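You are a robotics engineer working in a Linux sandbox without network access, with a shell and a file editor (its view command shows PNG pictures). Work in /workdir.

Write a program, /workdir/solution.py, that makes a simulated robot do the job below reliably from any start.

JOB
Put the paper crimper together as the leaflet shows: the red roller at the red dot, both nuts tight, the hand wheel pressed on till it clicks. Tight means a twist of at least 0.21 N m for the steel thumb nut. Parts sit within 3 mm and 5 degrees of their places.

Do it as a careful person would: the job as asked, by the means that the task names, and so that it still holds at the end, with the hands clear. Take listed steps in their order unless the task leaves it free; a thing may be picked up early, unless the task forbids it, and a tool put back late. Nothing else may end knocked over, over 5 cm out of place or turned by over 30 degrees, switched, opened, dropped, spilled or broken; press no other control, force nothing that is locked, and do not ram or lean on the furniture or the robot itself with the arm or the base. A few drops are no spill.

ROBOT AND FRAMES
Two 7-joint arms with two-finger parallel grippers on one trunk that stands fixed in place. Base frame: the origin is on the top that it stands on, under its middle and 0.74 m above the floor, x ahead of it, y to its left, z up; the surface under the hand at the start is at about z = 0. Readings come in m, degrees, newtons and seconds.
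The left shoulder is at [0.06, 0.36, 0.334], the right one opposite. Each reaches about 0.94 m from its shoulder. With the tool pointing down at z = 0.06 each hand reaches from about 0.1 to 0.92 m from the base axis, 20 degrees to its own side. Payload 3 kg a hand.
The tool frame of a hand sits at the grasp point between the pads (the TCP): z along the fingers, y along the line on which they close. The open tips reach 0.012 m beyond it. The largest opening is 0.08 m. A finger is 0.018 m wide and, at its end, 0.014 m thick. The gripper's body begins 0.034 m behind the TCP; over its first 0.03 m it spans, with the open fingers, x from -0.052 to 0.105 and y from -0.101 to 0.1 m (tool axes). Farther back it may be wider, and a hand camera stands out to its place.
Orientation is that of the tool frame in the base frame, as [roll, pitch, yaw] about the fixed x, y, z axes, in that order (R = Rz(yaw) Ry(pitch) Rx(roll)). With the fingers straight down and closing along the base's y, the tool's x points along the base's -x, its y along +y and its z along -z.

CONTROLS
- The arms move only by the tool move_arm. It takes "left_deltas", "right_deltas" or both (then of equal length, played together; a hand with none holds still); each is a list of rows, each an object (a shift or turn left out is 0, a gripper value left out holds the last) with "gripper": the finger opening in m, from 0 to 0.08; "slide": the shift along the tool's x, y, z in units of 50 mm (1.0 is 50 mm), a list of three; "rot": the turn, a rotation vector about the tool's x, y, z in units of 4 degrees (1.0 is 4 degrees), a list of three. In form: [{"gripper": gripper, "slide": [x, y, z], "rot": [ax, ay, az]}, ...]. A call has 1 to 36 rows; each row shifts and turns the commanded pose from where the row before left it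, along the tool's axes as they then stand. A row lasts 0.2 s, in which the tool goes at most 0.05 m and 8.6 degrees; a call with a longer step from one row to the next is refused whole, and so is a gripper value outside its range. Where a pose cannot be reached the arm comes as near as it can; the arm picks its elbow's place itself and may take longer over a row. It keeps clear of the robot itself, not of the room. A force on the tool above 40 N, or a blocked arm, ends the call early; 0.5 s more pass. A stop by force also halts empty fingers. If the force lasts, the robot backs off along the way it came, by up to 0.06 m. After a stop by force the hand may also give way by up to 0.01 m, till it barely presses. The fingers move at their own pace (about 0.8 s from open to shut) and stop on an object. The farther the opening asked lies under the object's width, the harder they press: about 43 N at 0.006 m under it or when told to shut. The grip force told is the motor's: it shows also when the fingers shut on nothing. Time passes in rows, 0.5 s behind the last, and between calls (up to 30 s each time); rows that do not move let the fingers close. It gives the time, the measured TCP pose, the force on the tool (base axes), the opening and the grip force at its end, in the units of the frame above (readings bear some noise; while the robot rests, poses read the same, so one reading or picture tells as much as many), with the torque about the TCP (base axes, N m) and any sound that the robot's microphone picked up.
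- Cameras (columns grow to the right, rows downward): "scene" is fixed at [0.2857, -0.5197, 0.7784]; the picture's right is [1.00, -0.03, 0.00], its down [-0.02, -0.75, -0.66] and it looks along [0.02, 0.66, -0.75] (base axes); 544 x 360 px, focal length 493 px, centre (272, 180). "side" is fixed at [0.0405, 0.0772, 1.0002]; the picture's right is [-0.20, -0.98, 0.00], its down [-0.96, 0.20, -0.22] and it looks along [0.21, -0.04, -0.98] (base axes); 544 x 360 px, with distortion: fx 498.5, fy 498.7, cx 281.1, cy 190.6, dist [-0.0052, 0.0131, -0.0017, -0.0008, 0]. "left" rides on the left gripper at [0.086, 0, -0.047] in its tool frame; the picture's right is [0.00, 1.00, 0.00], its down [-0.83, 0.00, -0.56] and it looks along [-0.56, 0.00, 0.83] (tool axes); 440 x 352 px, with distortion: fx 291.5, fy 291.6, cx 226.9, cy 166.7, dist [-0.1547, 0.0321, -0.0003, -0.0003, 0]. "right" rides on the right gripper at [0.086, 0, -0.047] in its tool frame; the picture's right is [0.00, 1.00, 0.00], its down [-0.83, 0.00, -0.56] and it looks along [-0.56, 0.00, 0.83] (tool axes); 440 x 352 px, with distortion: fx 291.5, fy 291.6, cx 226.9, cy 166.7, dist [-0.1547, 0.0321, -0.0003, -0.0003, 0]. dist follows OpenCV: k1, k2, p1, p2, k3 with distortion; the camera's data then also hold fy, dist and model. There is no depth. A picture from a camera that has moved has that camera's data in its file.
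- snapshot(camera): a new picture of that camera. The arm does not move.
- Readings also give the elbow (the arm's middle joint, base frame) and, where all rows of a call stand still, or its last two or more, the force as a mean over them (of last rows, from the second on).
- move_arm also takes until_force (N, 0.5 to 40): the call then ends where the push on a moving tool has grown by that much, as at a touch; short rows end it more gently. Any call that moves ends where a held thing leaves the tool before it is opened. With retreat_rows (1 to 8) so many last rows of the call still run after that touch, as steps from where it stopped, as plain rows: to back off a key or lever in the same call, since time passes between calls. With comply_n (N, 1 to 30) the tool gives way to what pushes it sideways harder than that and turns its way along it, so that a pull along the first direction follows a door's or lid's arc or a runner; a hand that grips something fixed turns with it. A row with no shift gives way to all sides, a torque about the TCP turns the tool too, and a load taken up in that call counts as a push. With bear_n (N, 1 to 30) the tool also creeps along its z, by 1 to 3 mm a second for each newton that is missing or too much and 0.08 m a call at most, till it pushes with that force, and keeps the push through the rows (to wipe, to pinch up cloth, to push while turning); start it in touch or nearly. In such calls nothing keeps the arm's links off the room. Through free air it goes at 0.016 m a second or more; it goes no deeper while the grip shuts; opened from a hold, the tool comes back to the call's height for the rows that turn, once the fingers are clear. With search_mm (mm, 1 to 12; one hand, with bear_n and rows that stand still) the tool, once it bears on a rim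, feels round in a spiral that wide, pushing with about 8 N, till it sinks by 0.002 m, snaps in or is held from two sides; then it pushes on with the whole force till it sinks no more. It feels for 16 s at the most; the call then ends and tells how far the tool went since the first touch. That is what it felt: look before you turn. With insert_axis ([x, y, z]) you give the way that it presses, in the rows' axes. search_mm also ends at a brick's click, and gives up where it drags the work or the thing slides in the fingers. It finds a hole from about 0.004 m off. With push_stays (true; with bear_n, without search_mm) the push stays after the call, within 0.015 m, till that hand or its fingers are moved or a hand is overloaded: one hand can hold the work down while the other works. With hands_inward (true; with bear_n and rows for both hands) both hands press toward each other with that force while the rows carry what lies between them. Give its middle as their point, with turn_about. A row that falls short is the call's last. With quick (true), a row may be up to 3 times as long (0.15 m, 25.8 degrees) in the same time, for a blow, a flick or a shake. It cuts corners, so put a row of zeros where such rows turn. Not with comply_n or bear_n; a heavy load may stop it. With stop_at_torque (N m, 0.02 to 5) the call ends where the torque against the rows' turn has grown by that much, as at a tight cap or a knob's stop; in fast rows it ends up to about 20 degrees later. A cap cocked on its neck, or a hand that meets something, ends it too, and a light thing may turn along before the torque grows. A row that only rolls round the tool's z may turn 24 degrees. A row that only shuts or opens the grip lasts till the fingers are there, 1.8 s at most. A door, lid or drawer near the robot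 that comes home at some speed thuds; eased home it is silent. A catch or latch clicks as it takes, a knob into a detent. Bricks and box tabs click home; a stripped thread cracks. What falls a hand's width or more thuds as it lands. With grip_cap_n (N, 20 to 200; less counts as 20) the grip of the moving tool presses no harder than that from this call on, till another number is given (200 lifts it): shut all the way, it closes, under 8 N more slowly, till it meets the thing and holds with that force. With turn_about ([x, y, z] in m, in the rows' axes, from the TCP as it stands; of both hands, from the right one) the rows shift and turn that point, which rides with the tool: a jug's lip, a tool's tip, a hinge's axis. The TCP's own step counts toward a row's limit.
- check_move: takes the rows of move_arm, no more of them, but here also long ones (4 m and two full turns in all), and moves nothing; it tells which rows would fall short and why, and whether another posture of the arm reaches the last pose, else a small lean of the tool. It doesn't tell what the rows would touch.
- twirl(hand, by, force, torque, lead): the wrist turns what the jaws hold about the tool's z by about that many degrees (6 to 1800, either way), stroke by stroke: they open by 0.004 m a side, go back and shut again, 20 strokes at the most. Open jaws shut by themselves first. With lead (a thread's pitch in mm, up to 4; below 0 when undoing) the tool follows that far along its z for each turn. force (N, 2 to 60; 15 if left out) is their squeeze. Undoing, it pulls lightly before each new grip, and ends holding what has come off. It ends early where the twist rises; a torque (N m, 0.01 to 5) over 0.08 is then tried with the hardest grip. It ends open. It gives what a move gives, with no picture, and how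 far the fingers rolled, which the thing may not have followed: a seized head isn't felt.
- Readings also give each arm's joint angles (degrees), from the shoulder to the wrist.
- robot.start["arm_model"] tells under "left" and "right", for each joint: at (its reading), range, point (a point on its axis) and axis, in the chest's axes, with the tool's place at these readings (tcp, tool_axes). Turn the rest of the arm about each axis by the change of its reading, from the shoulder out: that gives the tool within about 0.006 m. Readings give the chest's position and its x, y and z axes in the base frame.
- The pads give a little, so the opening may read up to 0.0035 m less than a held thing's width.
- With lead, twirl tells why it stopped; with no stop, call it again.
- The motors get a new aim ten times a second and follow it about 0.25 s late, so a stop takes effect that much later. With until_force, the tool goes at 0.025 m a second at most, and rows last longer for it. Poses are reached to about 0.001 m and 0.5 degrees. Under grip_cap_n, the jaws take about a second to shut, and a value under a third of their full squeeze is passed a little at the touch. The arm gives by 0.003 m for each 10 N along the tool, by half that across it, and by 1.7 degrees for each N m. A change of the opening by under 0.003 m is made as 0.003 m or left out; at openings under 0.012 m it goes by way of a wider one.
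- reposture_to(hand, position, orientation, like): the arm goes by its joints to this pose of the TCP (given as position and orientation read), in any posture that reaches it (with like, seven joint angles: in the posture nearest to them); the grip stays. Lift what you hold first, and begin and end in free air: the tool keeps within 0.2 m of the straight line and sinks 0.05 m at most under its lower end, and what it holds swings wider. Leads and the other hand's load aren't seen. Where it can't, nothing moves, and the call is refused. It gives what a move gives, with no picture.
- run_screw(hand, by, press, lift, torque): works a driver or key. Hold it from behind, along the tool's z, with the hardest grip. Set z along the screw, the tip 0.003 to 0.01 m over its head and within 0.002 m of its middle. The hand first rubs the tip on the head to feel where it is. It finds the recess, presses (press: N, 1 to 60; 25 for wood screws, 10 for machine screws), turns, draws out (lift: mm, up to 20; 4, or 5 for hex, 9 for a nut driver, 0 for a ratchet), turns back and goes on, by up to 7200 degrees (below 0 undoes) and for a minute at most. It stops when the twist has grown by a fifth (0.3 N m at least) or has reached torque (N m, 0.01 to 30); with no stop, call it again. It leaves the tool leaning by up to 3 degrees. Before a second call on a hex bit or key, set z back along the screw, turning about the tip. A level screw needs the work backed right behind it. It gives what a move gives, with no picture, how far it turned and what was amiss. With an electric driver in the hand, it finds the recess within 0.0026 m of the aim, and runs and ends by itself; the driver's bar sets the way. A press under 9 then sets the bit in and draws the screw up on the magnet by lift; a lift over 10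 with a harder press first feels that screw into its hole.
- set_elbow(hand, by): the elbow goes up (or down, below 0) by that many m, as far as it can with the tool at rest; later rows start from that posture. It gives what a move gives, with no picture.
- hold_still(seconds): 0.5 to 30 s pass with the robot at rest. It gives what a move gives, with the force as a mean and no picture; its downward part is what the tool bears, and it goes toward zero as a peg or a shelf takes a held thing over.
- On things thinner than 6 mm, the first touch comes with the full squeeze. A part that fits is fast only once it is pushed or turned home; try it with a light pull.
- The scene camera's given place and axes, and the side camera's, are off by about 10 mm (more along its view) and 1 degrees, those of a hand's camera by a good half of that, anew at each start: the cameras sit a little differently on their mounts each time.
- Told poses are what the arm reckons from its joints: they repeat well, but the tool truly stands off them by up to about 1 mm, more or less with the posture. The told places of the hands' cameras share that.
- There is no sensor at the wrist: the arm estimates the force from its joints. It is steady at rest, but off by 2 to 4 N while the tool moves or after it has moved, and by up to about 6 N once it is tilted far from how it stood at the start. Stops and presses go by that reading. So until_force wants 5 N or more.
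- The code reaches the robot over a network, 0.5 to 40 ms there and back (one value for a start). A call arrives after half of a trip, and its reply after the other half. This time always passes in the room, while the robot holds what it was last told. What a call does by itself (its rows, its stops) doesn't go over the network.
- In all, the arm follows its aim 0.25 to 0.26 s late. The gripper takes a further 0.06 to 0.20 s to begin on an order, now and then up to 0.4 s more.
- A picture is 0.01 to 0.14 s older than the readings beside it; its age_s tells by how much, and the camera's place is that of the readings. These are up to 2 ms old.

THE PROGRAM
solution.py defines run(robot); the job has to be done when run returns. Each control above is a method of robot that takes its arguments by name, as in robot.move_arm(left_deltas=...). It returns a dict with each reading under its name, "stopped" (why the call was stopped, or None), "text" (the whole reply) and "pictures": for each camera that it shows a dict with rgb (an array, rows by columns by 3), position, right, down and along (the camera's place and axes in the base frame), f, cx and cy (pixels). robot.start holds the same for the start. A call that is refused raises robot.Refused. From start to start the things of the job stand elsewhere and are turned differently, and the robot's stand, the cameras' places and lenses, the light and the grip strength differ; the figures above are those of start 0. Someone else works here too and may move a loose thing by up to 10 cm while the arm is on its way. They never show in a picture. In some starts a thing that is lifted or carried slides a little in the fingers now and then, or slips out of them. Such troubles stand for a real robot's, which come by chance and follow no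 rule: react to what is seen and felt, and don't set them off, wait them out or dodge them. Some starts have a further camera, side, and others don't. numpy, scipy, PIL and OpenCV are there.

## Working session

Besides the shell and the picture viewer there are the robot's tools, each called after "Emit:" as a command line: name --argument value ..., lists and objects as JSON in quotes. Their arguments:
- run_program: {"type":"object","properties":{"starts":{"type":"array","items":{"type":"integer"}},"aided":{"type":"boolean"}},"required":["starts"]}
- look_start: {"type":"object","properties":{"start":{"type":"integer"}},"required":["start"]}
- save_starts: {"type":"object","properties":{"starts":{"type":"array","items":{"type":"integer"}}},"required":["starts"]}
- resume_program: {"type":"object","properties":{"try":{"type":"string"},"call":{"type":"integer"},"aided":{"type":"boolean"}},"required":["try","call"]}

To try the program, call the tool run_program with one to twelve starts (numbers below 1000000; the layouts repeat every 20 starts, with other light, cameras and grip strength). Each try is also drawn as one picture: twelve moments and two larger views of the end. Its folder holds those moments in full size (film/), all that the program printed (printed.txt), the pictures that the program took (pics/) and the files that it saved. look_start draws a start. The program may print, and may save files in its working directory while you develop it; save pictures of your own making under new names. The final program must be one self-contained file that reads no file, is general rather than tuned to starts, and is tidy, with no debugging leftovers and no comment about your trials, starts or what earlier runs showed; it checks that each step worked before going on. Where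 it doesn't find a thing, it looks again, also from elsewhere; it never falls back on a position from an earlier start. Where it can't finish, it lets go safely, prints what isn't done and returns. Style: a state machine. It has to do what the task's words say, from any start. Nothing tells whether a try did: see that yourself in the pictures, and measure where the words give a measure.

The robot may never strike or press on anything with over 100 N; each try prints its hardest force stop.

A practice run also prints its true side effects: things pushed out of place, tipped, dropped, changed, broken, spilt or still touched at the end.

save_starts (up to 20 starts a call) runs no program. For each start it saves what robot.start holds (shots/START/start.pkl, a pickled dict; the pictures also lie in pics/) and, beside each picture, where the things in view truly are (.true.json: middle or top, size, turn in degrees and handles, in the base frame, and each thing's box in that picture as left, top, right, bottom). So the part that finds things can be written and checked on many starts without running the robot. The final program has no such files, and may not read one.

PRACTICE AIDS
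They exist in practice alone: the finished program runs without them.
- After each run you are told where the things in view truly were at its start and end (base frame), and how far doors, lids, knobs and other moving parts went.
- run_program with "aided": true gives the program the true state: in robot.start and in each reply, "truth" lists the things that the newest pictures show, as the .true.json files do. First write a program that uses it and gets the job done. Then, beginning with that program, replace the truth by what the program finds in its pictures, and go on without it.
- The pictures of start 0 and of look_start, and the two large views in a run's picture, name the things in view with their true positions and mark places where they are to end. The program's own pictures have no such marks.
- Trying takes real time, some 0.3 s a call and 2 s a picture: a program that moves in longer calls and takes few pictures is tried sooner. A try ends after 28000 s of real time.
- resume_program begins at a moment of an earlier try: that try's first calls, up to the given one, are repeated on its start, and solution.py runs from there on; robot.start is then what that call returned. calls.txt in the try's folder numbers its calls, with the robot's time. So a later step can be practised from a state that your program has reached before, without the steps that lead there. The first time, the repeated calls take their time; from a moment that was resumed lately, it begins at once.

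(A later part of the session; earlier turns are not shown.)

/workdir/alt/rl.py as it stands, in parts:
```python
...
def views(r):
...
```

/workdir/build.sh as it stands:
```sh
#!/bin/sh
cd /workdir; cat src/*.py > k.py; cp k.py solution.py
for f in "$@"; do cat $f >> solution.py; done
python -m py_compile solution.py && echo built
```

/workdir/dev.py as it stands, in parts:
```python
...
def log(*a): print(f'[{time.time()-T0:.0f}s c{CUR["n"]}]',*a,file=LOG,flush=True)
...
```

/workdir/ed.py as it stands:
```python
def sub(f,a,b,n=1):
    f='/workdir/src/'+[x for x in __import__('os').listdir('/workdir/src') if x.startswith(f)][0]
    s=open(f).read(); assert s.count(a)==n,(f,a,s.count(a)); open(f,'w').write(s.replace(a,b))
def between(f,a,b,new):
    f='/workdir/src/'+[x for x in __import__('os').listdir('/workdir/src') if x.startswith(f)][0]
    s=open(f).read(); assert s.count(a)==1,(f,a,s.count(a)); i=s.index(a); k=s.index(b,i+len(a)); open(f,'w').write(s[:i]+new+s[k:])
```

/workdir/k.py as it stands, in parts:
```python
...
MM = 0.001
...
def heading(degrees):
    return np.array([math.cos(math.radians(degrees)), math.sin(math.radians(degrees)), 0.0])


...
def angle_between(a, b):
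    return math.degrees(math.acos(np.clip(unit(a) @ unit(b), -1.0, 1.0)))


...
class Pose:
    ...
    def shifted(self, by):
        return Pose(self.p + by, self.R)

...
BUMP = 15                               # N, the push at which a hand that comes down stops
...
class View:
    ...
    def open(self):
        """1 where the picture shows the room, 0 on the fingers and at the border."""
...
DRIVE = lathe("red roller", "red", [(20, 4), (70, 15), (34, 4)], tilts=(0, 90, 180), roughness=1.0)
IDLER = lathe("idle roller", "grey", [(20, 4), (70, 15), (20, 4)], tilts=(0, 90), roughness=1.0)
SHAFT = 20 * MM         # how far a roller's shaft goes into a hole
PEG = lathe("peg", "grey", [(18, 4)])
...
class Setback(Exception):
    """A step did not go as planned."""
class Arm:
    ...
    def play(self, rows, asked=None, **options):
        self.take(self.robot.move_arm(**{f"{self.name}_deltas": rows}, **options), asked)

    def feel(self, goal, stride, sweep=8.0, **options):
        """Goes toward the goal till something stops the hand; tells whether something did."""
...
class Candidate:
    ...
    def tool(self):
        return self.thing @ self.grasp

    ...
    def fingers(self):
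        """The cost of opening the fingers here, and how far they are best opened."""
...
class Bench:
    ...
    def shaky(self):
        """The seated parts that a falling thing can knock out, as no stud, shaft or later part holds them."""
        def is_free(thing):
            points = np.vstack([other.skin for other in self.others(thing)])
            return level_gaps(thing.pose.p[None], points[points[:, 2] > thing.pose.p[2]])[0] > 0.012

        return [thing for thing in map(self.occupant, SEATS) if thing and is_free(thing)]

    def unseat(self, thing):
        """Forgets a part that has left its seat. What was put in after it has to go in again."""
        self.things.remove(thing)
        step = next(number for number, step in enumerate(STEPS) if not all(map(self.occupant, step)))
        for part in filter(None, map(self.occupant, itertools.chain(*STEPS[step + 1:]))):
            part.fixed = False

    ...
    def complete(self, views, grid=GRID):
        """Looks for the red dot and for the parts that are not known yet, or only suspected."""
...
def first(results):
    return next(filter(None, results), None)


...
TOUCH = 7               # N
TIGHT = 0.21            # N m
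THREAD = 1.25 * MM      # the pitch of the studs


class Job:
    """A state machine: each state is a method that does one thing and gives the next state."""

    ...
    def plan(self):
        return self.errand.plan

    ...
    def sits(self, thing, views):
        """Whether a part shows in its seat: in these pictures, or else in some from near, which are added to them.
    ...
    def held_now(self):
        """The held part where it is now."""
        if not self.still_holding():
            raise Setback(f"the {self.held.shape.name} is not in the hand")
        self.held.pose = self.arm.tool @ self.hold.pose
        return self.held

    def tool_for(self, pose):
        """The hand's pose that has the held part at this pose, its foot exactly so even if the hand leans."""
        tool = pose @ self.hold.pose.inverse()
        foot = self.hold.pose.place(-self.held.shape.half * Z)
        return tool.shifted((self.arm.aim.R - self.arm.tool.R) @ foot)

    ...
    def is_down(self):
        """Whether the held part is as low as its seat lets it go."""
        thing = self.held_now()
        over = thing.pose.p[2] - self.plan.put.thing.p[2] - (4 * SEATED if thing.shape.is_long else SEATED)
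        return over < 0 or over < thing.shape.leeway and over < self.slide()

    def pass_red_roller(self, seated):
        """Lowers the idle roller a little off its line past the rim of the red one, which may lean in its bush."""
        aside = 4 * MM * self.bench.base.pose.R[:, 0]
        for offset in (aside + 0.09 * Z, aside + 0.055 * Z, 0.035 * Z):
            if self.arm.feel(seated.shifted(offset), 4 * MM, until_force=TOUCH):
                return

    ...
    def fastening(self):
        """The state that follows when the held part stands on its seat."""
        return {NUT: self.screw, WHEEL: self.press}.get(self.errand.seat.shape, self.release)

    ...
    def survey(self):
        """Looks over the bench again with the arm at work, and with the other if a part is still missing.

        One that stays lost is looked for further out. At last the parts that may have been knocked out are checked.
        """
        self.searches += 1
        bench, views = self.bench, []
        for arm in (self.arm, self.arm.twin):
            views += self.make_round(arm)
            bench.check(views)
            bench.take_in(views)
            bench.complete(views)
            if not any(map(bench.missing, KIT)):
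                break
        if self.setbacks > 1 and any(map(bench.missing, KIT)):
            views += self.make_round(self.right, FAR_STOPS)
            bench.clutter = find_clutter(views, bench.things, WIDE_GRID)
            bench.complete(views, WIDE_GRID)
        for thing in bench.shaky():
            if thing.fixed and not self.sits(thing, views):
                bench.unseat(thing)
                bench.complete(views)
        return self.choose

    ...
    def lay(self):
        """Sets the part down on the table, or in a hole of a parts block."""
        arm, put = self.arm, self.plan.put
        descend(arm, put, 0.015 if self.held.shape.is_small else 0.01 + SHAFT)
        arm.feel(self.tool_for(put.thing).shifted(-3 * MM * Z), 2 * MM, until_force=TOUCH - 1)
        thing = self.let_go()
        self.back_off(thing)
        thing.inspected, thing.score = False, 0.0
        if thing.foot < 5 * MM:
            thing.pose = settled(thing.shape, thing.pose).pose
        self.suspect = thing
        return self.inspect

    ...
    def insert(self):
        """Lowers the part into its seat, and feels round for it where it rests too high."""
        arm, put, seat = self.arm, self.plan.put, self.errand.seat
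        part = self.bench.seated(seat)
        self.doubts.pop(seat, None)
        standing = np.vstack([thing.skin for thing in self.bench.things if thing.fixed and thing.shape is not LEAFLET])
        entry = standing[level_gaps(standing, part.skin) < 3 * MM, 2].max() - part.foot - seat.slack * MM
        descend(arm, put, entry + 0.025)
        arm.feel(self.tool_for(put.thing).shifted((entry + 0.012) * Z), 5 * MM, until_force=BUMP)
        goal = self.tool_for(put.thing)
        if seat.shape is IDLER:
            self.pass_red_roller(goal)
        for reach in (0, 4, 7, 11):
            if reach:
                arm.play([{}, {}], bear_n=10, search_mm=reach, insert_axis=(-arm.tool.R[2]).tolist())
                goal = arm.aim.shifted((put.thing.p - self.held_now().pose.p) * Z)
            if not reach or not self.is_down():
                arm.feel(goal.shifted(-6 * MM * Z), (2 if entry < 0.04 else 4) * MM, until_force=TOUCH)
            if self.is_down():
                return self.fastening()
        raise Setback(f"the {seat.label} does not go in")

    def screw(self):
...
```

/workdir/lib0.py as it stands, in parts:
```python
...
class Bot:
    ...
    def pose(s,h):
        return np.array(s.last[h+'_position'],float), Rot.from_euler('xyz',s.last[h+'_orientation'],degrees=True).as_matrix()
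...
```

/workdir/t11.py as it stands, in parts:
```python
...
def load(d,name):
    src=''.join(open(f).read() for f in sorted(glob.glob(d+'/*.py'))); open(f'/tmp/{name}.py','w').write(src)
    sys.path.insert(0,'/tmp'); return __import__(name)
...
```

View /workdir/runs/062_start123/film.png

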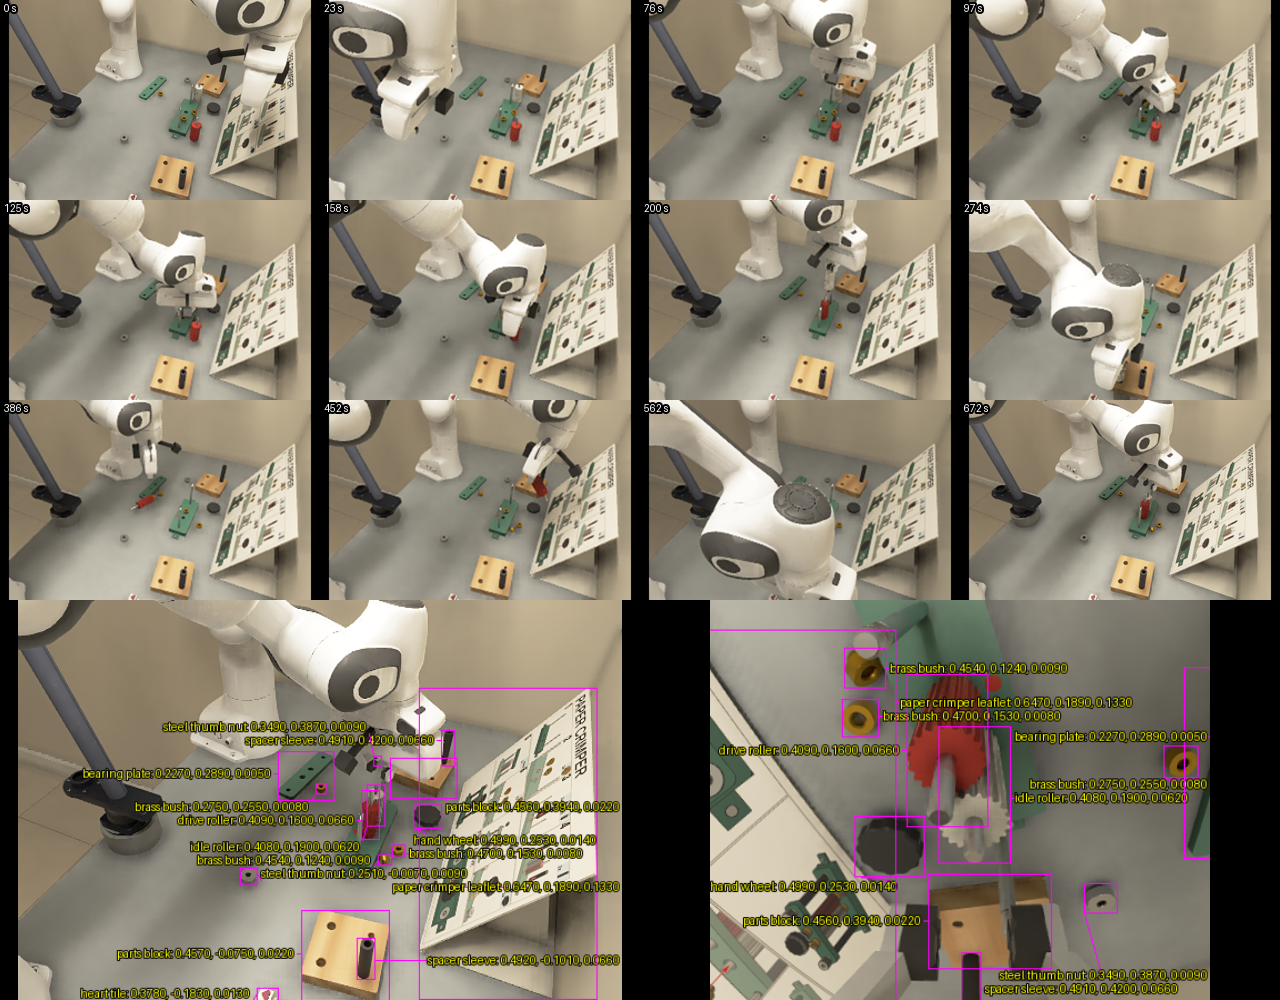

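```bash
cd /workdir && python - <<'E'
import pickle,numpy as np
np.set_printoptions(precision=1,suppress=True)
V=pickle.load(open('runs/062_start123/views.pkl','rb'))
for v in V:
    if 100<=v['n']<=160:
        t=[x for x in v['truth'] or [] if x['name'] in('idle roller','drive roller') or x['name']=='brass bush' and abs(x['centre'][2]-.019)<.003]
        print(v['n'],v['tag'],v['p']*1e3,'axis',v['R'][:,2]*1e3,[(x['name'][:5],np.array(x['centre'])*1e3,x.get('tilt')) for x in t])
print({k:w for k,w in t[0].items()} if t else V[20]['truth'][0])
E
grep -n "def free_holes" -B2 -A22 src/*.py; grep -n "def table_goals" -A30 src/*.py; grep -n "^BLOCK\|^BUSH\|HOLES" -A3 src/15*.py; sed -n 1,52p src/45_arm.py
```

```text
105 verify [408.7 159.  161. ] axis [    1.7    -0.  -1000. ] [('idle ', array([428., 267.,  55.]), 0), ('brass', array([408., 159.,  19.]), 0), ('brass', array([408., 191.,  19.]), 0), ('drive', array([408., 160.,  69.]), 0)]
110 approach [429.  266.5 186.9] axis [   -0.6     3.4 -1000. ] [('idle ', array([428., 267.,  55.]), 0), ('brass', array([408., 159.,  19.]), 0), ('brass', array([408., 191.,  19.]), 0), ('drive', array([408., 160.,  69.]), 0)]
113 approach [428.  266.2 148.9] axis [   -0.6     3.4 -1000. ] [('idle ', array([428., 267.,  55.]), 0), ('brass', array([408., 159.,  19.]), 0), ('brass', array([408., 191.,  19.]), 0), ('drive', array([408., 160.,  69.]), 0)]
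118 grasp [428.5 267.6 127.5] axis [    2.6    -4.9 -1000. ] [('idle ', array([427., 267.,  78.]), 0), ('brass', array([408., 159.,  19.]), 0), ('brass', array([408., 191.,  19.]), 0), ('drive', array([408., 160.,  69.]), 0)]
129 insert [409.4 190.7 131.5] axis [    1.1    -2.2 -1000. ] [('idle ', array([409., 189.,  82.]), 1), ('brass', array([408., 159.,  19.]), 0), ('brass', array([408., 191.,  19.]), 0), ('drive', array([409., 159.,  69.]), 0)]
131 insert [409.2 190.2 130.1] axis [    3.3    -1.2 -1000. ] [('idle ', array([408., 187.,  82.]), 3), ('brass', array([408., 159.,  20.]), 6), ('brass', array([408., 191.,  19.]), 0), ('drive', array([408., 153.,  70.]), 6)]
133 insert [409.  190.4 130.1] axis [    4.9    -1.8 -1000. ] [('idle ', array([408., 186.,  82.]), 4), ('brass', array([408., 158.,  20.]), 8), ('brass', array([408., 191.,  19.]), 0), ('drive', array([408., 151.,  70.]), 8)]
135 insert [407.4 187.7 121. ] axis [ -25.    18.3 -999.5] [('idle ', array([404., 183.,  73.]), 6), ('brass', array([408., 191.,  19.]), 0), ('drive', array([407., 138.,  69.]), 22)]
137 insert [407.3 188.4 121.1] axis [ -23.8   21.5 -999.5] [('idle ', array([404., 183.,  73.]), 7), ('brass', array([408., 191.,  19.]), 0), ('drive', array([407., 138.,  69.]), 22)]
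139 insert [403.9 183.5 121.4] axis [ -13.4   19.6 -999.7] [('idle ', array([403., 182.,  73.]), 3), ('brass', array([408., 192.,  21.]), 12), ('drive', array([406., 137.,  69.]), 23)]
141 insert [403.5 183.6 121.4] axis [ -16.7   20.8 -999.6] [('idle ', array([401., 182.,  73.]), 4), ('brass', array([408., 190.,  19.]), 0), ('drive', array([402., 136.,  69.]), 24)]
154 inspect [ 447.2 -109.1  214.4] axis [    0.      3.5 -1000. ] [('idle ', array([ 481., -216.,   15.]), 90), ('brass', array([408., 190.,  19.]), 0), ('drive', array([236., 177.,  15.]), 90)]
157 inspect [ 430.9 -125.3  214.1] axis [    0.     0. -1000.] [('idle ', array([ 481., -216.,   15.]), 90), ('brass', array([408., 190.,  19.]), 0), ('drive', array([236., 177.,  15.]), 90)]
160 inspect [ 414.9 -109.4  214.4] axis [    1.7     1.7 -1000. ] [('idle ', array([ 481., -216.,   15.]), 90), ('brass', array([408., 190.,  19.]), 0), ('drive', array([236., 177.,  15.]), 90)]
{'name': 'idle roller', 'centre': [0.481, -0.216, 0.015], 'size': [0.03, 0.03, 0.11], 'yaw': 117.0, 'tilt': 90, 'foot_top_z': [0.0, 0.03]}
src/70_bench.py-201-        return chosen
src/70_bench.py-202-
src/70_bench.py:203:    def free_holes(self, roller):
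src/70_bench.py-204-        """The mouths of the parts blocks' empty holes; for a roller that stands, those well away from it."""
src/70_bench.py-205-        blocks = [thing for thing in self.things if thing.shape is BLOCK]
src/70_bench.py-206-        taken = np.vstack([other.skin for other in self.others(roller, *blocks)])
src/70_bench.py-207-        mouths = (block.pose.place((x, y, BLOCK.half)) for block in blocks for x, y, _ in BLOCK.holes)
src/70_bench.py-208-        return [mouth for mouth in mouths if level_gaps(mouth[None], taken)[0] > roller.shape.radius + 5 * MM
src/70_bench.py-209-                and not (upright(roller) and flat(mouth - roller.pose.p) < 0.1)]
src/70_bench.py-210-
src/70_bench.py-211-
src/70_bench.py-212-def overlaps_peg(peg, things):
src/70_bench.py-213-    return any(thing.shape is PEG and flat(thing.pose.p - peg.pose.p) < 0.01 for thing in things)
src/70_bench.py-214-
src/70_bench.py-215-
src/70_bench.py-216-def seating(thing, views, others):
src/70_bench.py-217-    """From 0 to 1: how well the pictures show the thing at its pose, within what a seat allows."""
src/70_bench.py-218-    trial, views = replace(thing), best_views(thing, views, others, 5)
src/70_bench.py-219-    others = [other for other in others if other is not thing]
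src/70_bench.py-220-    fit([trial], [freedom(np.eye(3) * 1.5 * MM, [X, Y])], views, others)
src/70_bench.py-221-    return likeness(trial, views, others) if trial.pose.apart(thing.pose)[0] < 3 * MM else 0.0
src/70_bench.py-222-
src/70_bench.py-223-
src/70_bench.py-224-def sag(thing, view):
src/70_bench.py-225-    """How far a held thing has slid down in the fingers, by the picture of that hand's camera."""
src/75_errands.py:20:def table_goals(bench, thing, tilts):
src/75_errands.py-21-    """The new poses on the free places of the table with one of the tilts; each of these has a cost.
src/75_errands.py-22-
src/75_errands.py-23-    A roller stands much more safely with its shaft in a hole of a parts block.
src/75_errands.py-24-    """
src/75_errands.py-25-    goals, places = [], bench.free_places(thing)
src/75_errands.py-26-    for tilt, cost in tilts:
src/75_errands.py-27-        if thing.shape in (DRIVE, IDLER) and tilt < 3:
src/75_errands.py-28-            for mouth in bench.free_holes(thing):
src/75_errands.py-29-                goals += around_the_axis(mouth + (thing.shape.half - SHAFT) * Z, 0.0, 15, cost)
src/75_errands.py-30-            cost += AWKWARD
src/75_errands.py-31-        for (rank, place), side in itertools.product(enumerate(places), (1, -1) if tilt % 180 else (1,)):
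src/75_errands.py-32-            if flat(place - thing.pose.p) > 0.05 or abs(tilt - thing.tilt) > 3:
src/75_errands.py-33-                middle = resting(thing.shape, place, 0.0, tilt).pose.p
src/75_errands.py-34-                goals += around_the_axis(middle, side * tilt, 45, cost + 0.15 * rank)
src/75_errands.py-35-    return goals
src/75_errands.py-36-
src/75_errands.py-37-
src/75_errands.py-38-def settled(shape, pose):
src/75_errands.py-39-    """A part as it comes to lie when it is let go on the table in a pose."""
src/75_errands.py-40-    tilt = angle_between(pose.axis, Z)
src/75_errands.py-41-    if not shape.is_small:
src/75_errands.py-42-        return Thing(shape, pose)
src/75_errands.py-43-    return resting(shape, pose.p, 0.0, min(shape.tilts, key=lambda rest: abs(rest - tilt)), bearing(pose.axis))
src/75_errands.py-44-
src/75_errands.py-45-
src/75_errands.py-46-def plan_seating(bench, thing, seats, arms, things, limit=DEAR):
src/75_errands.py-47-    """The errand that brings a part straight to one of the seats among these things, or None."""
src/75_errands.py-48-    seats = ([seat for seat in seats if bench.is_started(thing, seat)]
src/75_errands.py-49-             or [seat for seat in seats if not set(bench.blocking(seat)) & set(things)])
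src/75_errands.py-50-    if not seats or set(bench.resting_on(thing)) & set(things):
158:BLOCK = slab("parts block", "wood", (110, 110, 26), 5, [(x, y, 6.5) for x in (-31, 31) for y in (-31, 31)])
159-LEAFLET = slab("leaflet", "paper", (328, 420, 2), 0, [])
160:BUSH = lathe("bush", "brass", [(7, 5.9), (9, 10.4)], (4.4, 4.4), (0, 180, 90, 57))
161-NUT = lathe("nut", "grey", [(7.5, 8.2), (10.5, 13.7)], (4.5, 4.5), (0, 180, 90, 54), roughness=1.0)
162-BRASS_NUT = replace(NUT, name="brass nut", cue="brass", tilts=(0,))
163-WHEEL = lathe("hand wheel", "dark", [(15, 11), (12, 25)], (4.2, 0), (0, 180, 90, 47), roughness=1.2)


class Setback(Exception):
    """A step did not go as planned."""


class Arm:
    """One arm with its hand and its camera."""

    def __init__(self, robot, name):
        start = robot.start
        self.robot, self.name = robot, name
        self.chain = Chain(start["arm_model"][name],
                           Pose(np.array(start["chest position"]), np.array(start["chest axes"]).T))
        self.mount = Mount()
        self.twin = None
        place, yaw, swivel = PARKING[name]
        self.parked = self.chain.posture(Pose(np.array(place), tool_axes(yaw)), swivel)
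        self.parked_balls = self.chain.balls(self.parked)[1]
        self.home = self.chain.posture(Pose(np.array([0.36, place[1] / 3, 0.36]), DOWN), swivel)
        self.failed = []
        self.heard = ""
        self.take(start)

    def shuns(self, tool):
        """Whether the arm has failed at about this pose before."""
        return any(distance < 15 * MM and angle < 14 for distance, angle in map(tool.apart, self.failed))

    def take(self, reply, asked=None):
        """Notes the readings. The next rows are reckoned from the measured place, and so make up for its error."""
        self.tool = Pose(np.array(reply[f"{self.name}_position"]),
                         Rotation.from_euler("xyz", reply[f"{self.name}_orientation"], degrees=True).as_matrix())
        self.q = np.array(reply[f"{self.name}_joint angles"])
        self.opening = reply[f"{self.name}_gripper_width"]
        self.moment = np.array(reply[f"{self.name}_moment"])
        self.stopped = reply.get("stopped")
        self.heard += str(reply.get("heard") or "")
        self.aim = Pose(self.tool.p, asked.R) if asked and asked.apart(self.tool)[1] < 1.0 else self.tool

    def rows(self, goal, stride, sweep=8.0):
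        """The rows of a straight way to the goal."""
        distance, angle = self.aim.apart(goal)
        count = max(1, math.ceil(distance / stride), math.ceil(angle / sweep))
        way = [self.aim.toward(goal, i / count) for i in range(count + 1)]
        steps = [here.inverse() @ there for here, there in itertools.pairwise(way)]
        return [{"slide": (step.p / 0.05).tolist(), "rot": (np.degrees(rotvec_of(step.R)) / 4).tolist()}
                for step in steps]

    def play(self, rows, asked=None, **options):
        self.take(self.robot.move_arm(**{f"{self.name}_deltas": rows}, **options), asked)

    def feel(self, goal, stride, sweep=8.0, **options):
```

```bash
cd /workdir && sed -n 52,200p src/70_bench.py; sed -n 216,245p src/70_bench.py; grep -n "seating\|walls\|PLAN\|SETBACK" runs/062_start123/log.txt | sed 's/  */ /g' | cut -c1-700 | tail -22
```

```text
        return Surroundings(np.vstack([self.clutter, *skins]), self.walls, self.backdrop)

    def seated(self, seat):
        """The part as it is to sit in the crimper."""
        place = self.base.pose.place(seat.x * MM * X) * (1, 1, 0) + seat.height * MM * Z
        return Thing(seat.shape, Pose(place, self.base.pose.R), fixed=True, score=1.0)

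    def occupant(self, seat):
        place = self.seated(seat).pose.p
        return next((thing for thing in self.things if thing.fixed and thing.shape is seat.shape
                     and np.linalg.norm(thing.pose.p - place) < 0.01), None)

    def is_started(self, thing, seat):
        """Whether a loose part already stands on a seat on which it has to be fastened."""
        offset = thing.pose.p - self.seated(seat).pose.p
        return seat.slack > 0 and upright(thing) and flat(offset) < 4 * MM and abs(offset[2]) < (seat.slack + 4) * MM

    def open_seats(self):
        """The seats that are still empty in the first step that has any."""
        return next(filter(None, ([seat for seat in step if not self.occupant(seat)] for step in STEPS)), [])

    def learn(self, views):
        """Finds what stands fast, and from that how the cameras sit. Tells whether the base was found."""
        mounts = list(dict.fromkeys(view.mount for view in views))
        for mount in mounts:
            mount.grey = np.median([view.table_colour() for view in views if view.mount is mount], axis=0)
        pairs = [[base, *guess_slabs(views, PLATE, [base])] for base in guess_slabs(views, BASE, (), 2)]
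        if not pairs:
            return False
        slabs = max(pairs, key=lambda pair: sum(slab.score for slab in pair)) + guess_slabs(views, BLOCK, (), 2)
        for mount in mounts:
            trial = [replace(slab) for slab in slabs]
            fit(trial, [on_floor()] * len(trial), [view for view in views if view.mount is mount], trial,
                (12, 8, 5, 3, 2, 1.5, 1, 1), mount)
        fit(trial, [on_floor()] * len(trial), views, trial)
        for slab in trial:
            slab.score = agreement(slab, views, trial)
        if trial[0].score < BELIEVED:
            return False
        self.base = replace(trial[0], fixed=True)
        self.things = [self.base] + [slab for slab in trial[1:] if slab.score > BELIEVED]
        leaflet = find_leaflet(views, self.base, self.things)
        easels = [leaflet, next_easel(leaflet, self.base)]
        self.things += easels
        self.walls = np.array([leaflet.skin[:, 0].max() + 5 * MM, find_wall(views, self.things)])
        self.backdrop = Surroundings(np.vstack([easel.skin for easel in easels]), self.walls)
        return True

    def check(self, views):
        """Fits the loose things that the pictures show, and forgets those that are gone. Gives these."""
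        gone = []
        for thing in [thing for thing in self.things if not thing.fixed]:
            others = self.others(thing)
            clear = [view for view in views if shown(thing, view, others)]
            if not clear:
                continue
            trial, clear = replace(thing), best_views(thing, clear, others, 5)
            fit([trial], [on_floor()], clear, others)
            score = likeness(trial, clear, others)
            if score < SUSPECTED / 2 or max(score, agreement(trial, clear, others)) < 0.9 * SUSPECTED:
                gone.append(thing)
            elif len(clear) > 2:
                thing.pose = trial.pose
        self.things = self.others(*gone)
        return [thing for thing in gone if thing.believed]

    def take_in(self, views):
        """Takes in the parts that have fallen into their seats; as loose, if they need fastening or may sit askew."""
        for seat in self.open_seats():
            home = self.seated(seat)
            trials = [replace(home, pose=home.pose.shifted(rise * MM * Z))
                      for rise in np.linspace(0, seat.slack, 1 + int(seat.slack / 3))]
            for trial in trials:
                trial.score = seating(trial, views, self.things)
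            part = max(trials, key=lambda trial: trial.score)
            part.fixed = not seat.slack and (part.score > SURE or not part.shape.is_small)
            part.inspected = seat.slack > 0
            if part.score > BELIEVED and self.missing(part.shape) and not overlaps(part, self.loose()):
                self.things.append(part)

    def shaky(self):
        """The seated parts that a falling thing can knock out, as no stud, shaft or later part holds them."""
        def is_free(thing):
            points = np.vstack([other.skin for other in self.others(thing)])
            return level_gaps(thing.pose.p[None], points[points[:, 2] > thing.pose.p[2]])[0] > 0.012

        return [thing for thing in map(self.occupant, SEATS) if thing and is_free(thing)]

    def unseat(self, thing):
        """Forgets a part that has left its seat. What was put in after it has to go in again."""
        self.things.remove(thing)
        step = next(number for number, step in enumerate(STEPS) if not all(map(self.occupant, step)))
        for part in filter(None, map(self.occupant, itertools.chain(*STEPS[step + 1:]))):
            part.fixed = False

    def missing(self, shape):
        return {BLOCK: 2, **KIT}[shape] - sum(thing.shape is shape and thing.believed for thing in self.things)

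    def complete(self, views, grid=GRID):
        """Looks for the red dot and for the parts that are not known yet, or only suspected."""
        self.things = [thing for thing in self.things if thing.fixed or thing.believed]
        for shape in filter(self.missing, (BLOCK, *KIT)):
            refuted = [other.pose.p for other in self.refuted if other.shape is shape]
            found = find_parts(views, shape, self.things, self.missing(shape) + len(refuted), grid=grid)
            found = [thing for thing in found
                     if thing.score > SURE or all(flat(place - thing.pose.p) > 0.012 for place in refuted)]
            self.things += found[:self.missing(shape)]
        for sleeve in self.loose(SLEEVE):
            peg = replace(resting(PEG, sleeve.pose.p, sleeve.foot), fixed=True)
            if upright(sleeve) and sleeve.foot > 0.02 and not overlaps_peg(peg, self.things):
                self.things.append(peg)
        self.clutter = apart_from(self.clutter, [thing for thing in self.things if thing.believed])
        self.look_for_dot(views)

    def refute(self, things):
        """Forgets some things, and takes nothing at their places for such a part again unless it is sure."""
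        self.things = self.others(*things)
        self.refuted += things

    def look_for_dot(self, views):
        side = None if self.dot_seen else find_dot(views, self.base, self.things)
        if side == 1:
            self.base.pose = Pose(self.base.pose.p, self.base.pose.R @ about(Z, 180))
        self.dot_seen = self.dot_seen or side is not None

    def resting_on(self, thing):
        """The loose parts that lie on the thing."""
        return [other for other in self.loose() if other is not thing and other.foot > thing.pose.p[2]
                and level_gaps(other.skin, thing.skin).min() < 3 * MM]

    def blocking(self, seat):
        """The loose parts that are in the way of a seat's part."""
        part = self.seated(seat)
        return [other for other in self.loose()
                if other.top > part.foot and level_gaps(other.skin, part.skin).min() < 2 * MM]

    def free_places(self, thing, count=8):
        """Some places on the bare table with much room around them, neither at the crimper nor far off."""
        places = GRID[::6, ::6].reshape(-1, 3)
        taken = np.vstack([self.clutter, *[other.skin for other in self.others(thing)]])
        room = np.minimum(level_gaps(places, taken), (self.walls - places[:, :2]).min(1) - 0.1)
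        room = np.minimum(room, np.minimum(level_gaps(places, self.base.skin) - 0.04, places[:, 0] - 0.14))
        room[np.linalg.norm(places - self.base.pose.p, axis=1) > 0.33] = 0.0
        worth = np.minimum(room, 0.08) - 0.08 * np.linalg.norm(places - thing.pose.p, axis=1)
        worth[room < np.linalg.norm(thing.shape.skin[:, :2], axis=1).max() + 0.012] = -np.inf
        chosen = []
        while len(chosen) < count and worth.max() > -np.inf:
            chosen.append(places[worth.argmax()])
            worth[np.linalg.norm(places - chosen[-1], axis=1) < 0.08] = -np.inf
def seating(thing, views, others):
    """From 0 to 1: how well the pictures show the thing at its pose, within what a seat allows."""
    trial, views = replace(thing), best_views(thing, views, others, 5)
    others = [other for other in others if other is not thing]
    fit([trial], [freedom(np.eye(3) * 1.5 * MM, [X, Y])], views, others)
    return likeness(trial, views, others) if trial.pose.apart(thing.pose)[0] < 3 * MM else 0.0


def sag(thing, view):
    """How far a held thing has slid down in the fingers, by the picture of that hand's camera."""
    drops, across = np.arange(-2 * MM, thing.shape.leeway, 0.5 * MM), view.tool.R[:, 1]
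    match = [max(agreement(replace(thing, pose=thing.pose.shifted(aside * MM * across - drop * Z)), [view],
                           evenly=thing.shape.is_round) for aside in (-0.5, 0, 0.5)) for drop in drops]
    return drops[np.argmax(match)] if max(match) > np.median(match) + 0.08 else 0.0
106:[418s c105] seating 0.58 red roller[408.7 159.2 69. ] t0 s0.58 1
109:[420s c105] PLAN 2s right idle roller[428.5 266.2 55. ] t0 s0.48 -> ('idle roller', 15.5) cost 0.3 hold [ 0. 0. 49.] | yaw10 pit-0 o22 c0.1 | yaw70 pit-0 o22 c0.0
145:[492s c141] SETBACK the idle roller does not go in
160:[513s c160] SETBACK no idle roller shows where one was expected
174:[573s c180] seating 0.00 red roller[408.7 159.2 69. ] t0 s1.00 9
178:[585s c189] seating 0.00 red roller[408.7 159.2 69. ] t0 s1.00 12
179:[614s c189] walls [753.7 631. ] dot True base [408.7 174.7 9. ] 90.0 plate[228.3 288.2 5. ] t0 s0.73; sleeve[491.2 418.6 66. ] t0 s0.81; sleeve[ 492.8 -101.4 66. ] t0 s0.79; hand wheel[499.1 252. 13.5] t0 s0.54; bush[276.3 254.8 8. ] t0 s0.65; bush[473.3 151.1 8. ] t0 s0.59; nut[349.6 386.1 9. ] t0 s0.60; nut[252.5 -7.8 9. ] t0 s0.60; idle roller[ 482.2 -216.2 15. ] t90 s0.55; red roller[237.8 176.7 15. ] t90 s0.43
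181:[617s c189] PLAN 2s right red roller[237.8 176.7 15. ] t90 s0.43 -> ('red roller', -15.5) cost 4.2 hold [15.4 0. 14.2] | yaw-116 pit-36 o44 c1.4 | yaw180 pit54 o44 c1.5
193:[649s c209] walls [753.7 631. ] dot True base [408.7 174.7 9. ] 90.0 plate[228.3 288.2 5. ] t0 s0.73; sleeve[491.2 418.6 66. ] t0 s0.81; sleeve[ 492.8 -101.4 66. ] t0 s0.79; hand wheel[499.1 252. 13.5] t0 s0.54; bush[276.3 254.8 8. ] t0 s0.65; bush[473.3 151.1 8. ] t0 s0.59; nut[349.6 386.1 9. ] t0 s0.60; nut[252.5 -7.8 9. ] t0 s0.60; idle roller[ 482.2 -216.2 15. ] t90 s0.55; red roller[236.5 177.1 15. ] t90 s0.49
195:[650s c209] PLAN 2s right red roller[236.5 177.1 15. ] t90 s0.49 -> ('red roller', -15.5) cost 4.1 hold [15.4 0. 14.2] | yaw-117 pit-36 o44 c1.4 | yaw180 pit54 o44 c1.5
227:[676s c241] seating 0.00 red roller[408.7 159.2 69. ] t0 s0.49 1
234:[680s c254] seating 0.00 red roller[408.7 159.2 69. ] t0 s0.49 4
235:[680s c254] SETBACK the red roller is not in its place
249:[691s c274] walls [753.7 631. ] dot True base [408.7 174.7 9. ] 90.0 plate[228.3 288.2 5. ] t0 s0.73; sleeve[491.2 418.6 66. ] t0 s0.81; sleeve[ 492.9 -101.1 66. ] t0 s0.79; hand wheel[499.1 252. 13.5] t0 s0.54; bush[276.3 254.7 8. ] t0 s0.65; bush[472.1 153.2 8. ] t0 s0.59; nut[349.6 386.1 9. ] t0 s0.60; nut[252.7 -7.6 9. ] t0 s0.60; idle roller[ 482.2 -216.2 15. ] t90 s0.55; red roller[410.6 160.1 66. ] t0 s0.63
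251:[692s c274] PLAN 1s right red roller[410.6 160.1 66. ] t0 s0.63 -> ('red roller', -15.5) cost 0.2 hold [ 0. 0. 47.] | yaw-0 pit-0 o22 c0.0 | yaw-0 pit-0 o22 c0.0
275:[704s c295] seating 0.56 red roller[408.7 159.2 69. ] t0 s0.63 1
278:[708s c295] PLAN 3s right idle roller[ 482.2 -216.2 15. ] t90 s0.55 -> table[ 431.5 -109.6 61. ] t0 cost 4.5 hold [-26. 0. 3.] | yaw27 pit-0 o44 c0.1 | yaw120 pit-90 o44 c3.2
289:[723s c313] walls [753.7 631. ] dot True base [408.7 174.7 9. ] 90.0 plate[228.3 288.2 5. ] t0 s0.73; sleeve[491.2 418.6 66. ] t0 s0.81; sleeve[ 492.9 -101.1 66. ] t0 s0.79; hand wheel[499.1 252. 13.5] t0 s0.54; bush[276.3 254.7 8. ] t0 s0.65; bush[472.1 153.2 8. ] t0 s0.59; nut[349.6 386.1 9. ] t0 s0.60; nut[252.7 -7.6 9. ] t0 s0.60; idle roller[ 481.5 -215.6 15. ] t90 s0.52
291:[726s c313] PLAN 3s right idle roller[ 481.5 -215.6 15. ] t90 s0.52 -> table[ 431.5 -109.6 61. ] t0 cost 4.4 hold [-26. 0. 3.] | yaw27 pit-0 o44 c0.0 | yaw120 pit-90 o44 c3.2
322:[746s c350] walls [753.7 631. ] dot True base [408.7 174.7 9. ] 90.0 plate[228.3 288.2 5. ] t0 s0.73; sleeve[491.2 418.6 66. ] t0 s0.81; sleeve[ 492.9 -101.1 66. ] t0 s0.79; hand wheel[499.1 252. 13.5] t0 s0.54; bush[276.3 254.7 8. ] t0 s0.65; bush[472.1 153.2 8. ] t0 s0.59; nut[349.6 386.1 9. ] t0 s0.60; nut[252.7 -7.6 9. ] t0 s0.60; idle roller[ 431.3 -110.5 60.2] t0 s0.48
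324:[748s c350] PLAN 2s right idle roller[ 431.3 -110.5 60.2] t0 s0.48 -> ('idle roller', 15.5) cost 0.2 hold [ 0. 0. 49.] | yaw-0 pit-0 o22 c0.0 | yaw70 pit-0 o22 c0.0
351:[761s c374] seating 0.52 idle roller[408.7 190.2 62. ] t0 s0.48 1
```

```bash
cd /workdir && grep -n "DRIVE, IDLER\|IDLER, DRIVE" src/*.py; grep -n "^def first" -A4 src/*.py; grep -n "^class Thing" -B2 -A3 src/*.py; python - <<'E'
from ed import *
sub('80','''        for thing in bench.shaky():
            if thing.fixed and not self.sits(thing, views):
                bench.unseat(thing)
                bench.complete(views)
''','''        checked = []
        while thing := first(thing for thing in bench.shaky() if thing not in checked):
            checked.append(thing)
            if not self.sits(thing, views):
                bench.unseat(thing)
                bench.complete(views)
''')
sub('80','''        for reach in (0, 4, 7, 11):
            if reach:
                arm.play([{}, {}], bear_n=10, search_mm=reach, insert_axis=(-arm.tool.R[2]).tolist())
                goal = arm.aim.shifted((put.thing.p - self.held_now().pose.p) * Z)
            if not reach or not self.is_down():
                arm.feel(goal.shifted(-6 * MM * Z), (2 if entry < 0.04 else 4) * MM, until_force=TOUCH)
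            if self.is_down():
                return self.fastening()
        raise Setback(f"the {seat.label} does not go in")
''','''        stride = (2 if entry < 0.04 or seat.shape in ROLLERS else 4) * MM
        arm.feel(goal.shifted(-6 * MM * Z), stride, until_force=TOUCH)
        if not (self.tap_round() if seat.shape in ROLLERS else self.rub_round(stride)):
            raise Setback(f"the {seat.label} does not go in")
        return self.fastening()
''')
sub('80','''    def pass_red_roller(self, seated):''','''    def rub_round(self, stride):
        """Feels round in ever wider spirals till the held part is down. Tells whether it is."""
        arm = self.arm
        for reach in (4, 7, 11):
            if self.is_down():
                return True
            arm.play([{}, {}], bear_n=10, search_mm=reach, insert_axis=(-arm.tool.R[2]).tolist())
            if not self.is_down():
                arm.feel(arm.aim.shifted((self.plan.put.thing.p - self.held.pose.p - 6 * MM) * Z), stride,
                         until_force=TOUCH)
        return self.is_down()

    def tap_round(self):
        """Taps round till the held roller is down, as rubbing would swivel it in the fingers. Tells whether it is."""
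        arm = self.arm
        for tap in TAPS:
            if self.is_down():
                return True
            goal = self.tool_for(self.plan.put.thing).shifted(self.bench.base.pose.R @ tap)
            arm.feel(goal.shifted((arm.tool.p - goal.p + 8 * MM) * Z), 4 * MM, until_force=BUMP)
            arm.feel(goal.shifted(-6 * MM * Z), 2 * MM, until_force=TOUCH)
        return self.is_down()

    def pass_red_roller(self, seated):''')
sub('80','''2 * MM, until_force=TOUCH - 1)
''','''2 * MM, until_force=TOUCH - 1)
        if self.held.shape in ROLLERS:
            self.tap_round()
''')
sub('80','''THREAD = 1.25 * MM      # the pitch of the studs
''','''THREAD = 1.25 * MM      # the pitch of the studs
# Where to tap for a hole, in the base's axes: two rings, in each of which the red roller's side comes last.
TAPS = [reach * MM * heading(angle) for reach, step in ((2, 60), (3.8, 30))
        for angle in sorted(range(-180, 180, step), key=abs)]
''')
sub('15','''SHAFT = 20 * MM ''','''ROLLERS = (DRIVE, IDLER)
SHAFT = 20 * MM ''')
E
sed -i 's/in (DRIVE, IDLER)/in ROLLERS/' src/*.py; grep -n "ROLLERS" src/*.py
cat > /tmp/stop.py <<'E'

_v=Job.verify
def verify(self):
    r=_v(self)
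    return None if self.errand.seat.shape is IDLER else r
verify.__name__='verify'; Job.verify=verify
_c=Job.carry
_rng=np.random.default_rng()
def carry(self):
    r=_c(self)
    if self.held.shape in ROLLERS and angle_between(self.plan.put.thing.axis,Z)<3:
        e=heading(_rng.uniform(0,360))*_rng.uniform(2,3.5)*MM*(1 if self.errand.seat else 1.5)
        self.hold.pose=self.hold.pose.shifted(self.plan.put.tool.R.T@e); log('  INJECTED error',e*1e3)
    return r
carry.__name__='carry'; Job.carry=carry
E
./build.sh dev.py /tmp/stop.py
```

```text
src/55_plan.py:167:    if shape in (DRIVE, IDLER) and abs(thing.tilt - 90) < 10:
src/75_errands.py:27:        if thing.shape in (DRIVE, IDLER) and tilt < 3:
src/25_find.py:271:def first_hill(values):
src/25_find.py-272-    """The index of the first hill that is nearly as high as the highest."""
src/25_find.py-273-    foot = np.argmax(values > 0.6 * values.max())
src/25_find.py-274-    return foot + np.argmax(values[foot:foot + 4])
src/25_find.py-275-
--
src/75_errands.py:146:def first(results):
src/75_errands.py-147-    return next(filter(None, results), None)
src/75_errands.py-148-
src/75_errands.py-149-
src/75_errands.py-150-def next_errand(bench, seats, arms):
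src/15_shapes.py-171-
src/15_shapes.py-172-@dataclass(eq=False)
src/15_shapes.py:173:class Thing:
src/15_shapes.py-174-    shape: Shape
src/15_shapes.py-175-    pose: Pose
src/15_shapes.py-176-    fixed: bool = False
src/15_shapes.py:167:ROLLERS = (DRIVE, IDLER)
src/55_plan.py:167:    if shape in ROLLERS and abs(thing.tilt - 90) < 10:
src/75_errands.py:27:        if thing.shape in ROLLERS and tilt < 3:
src/80_job.py:337:        if self.held.shape in ROLLERS:
src/80_job.py:361:        stride = (2 if entry < 0.04 or seat.shape in ROLLERS else 4) * MM
src/80_job.py:363:        if not (self.tap_round() if seat.shape in ROLLERS else self.rub_round(stride)):
built
```

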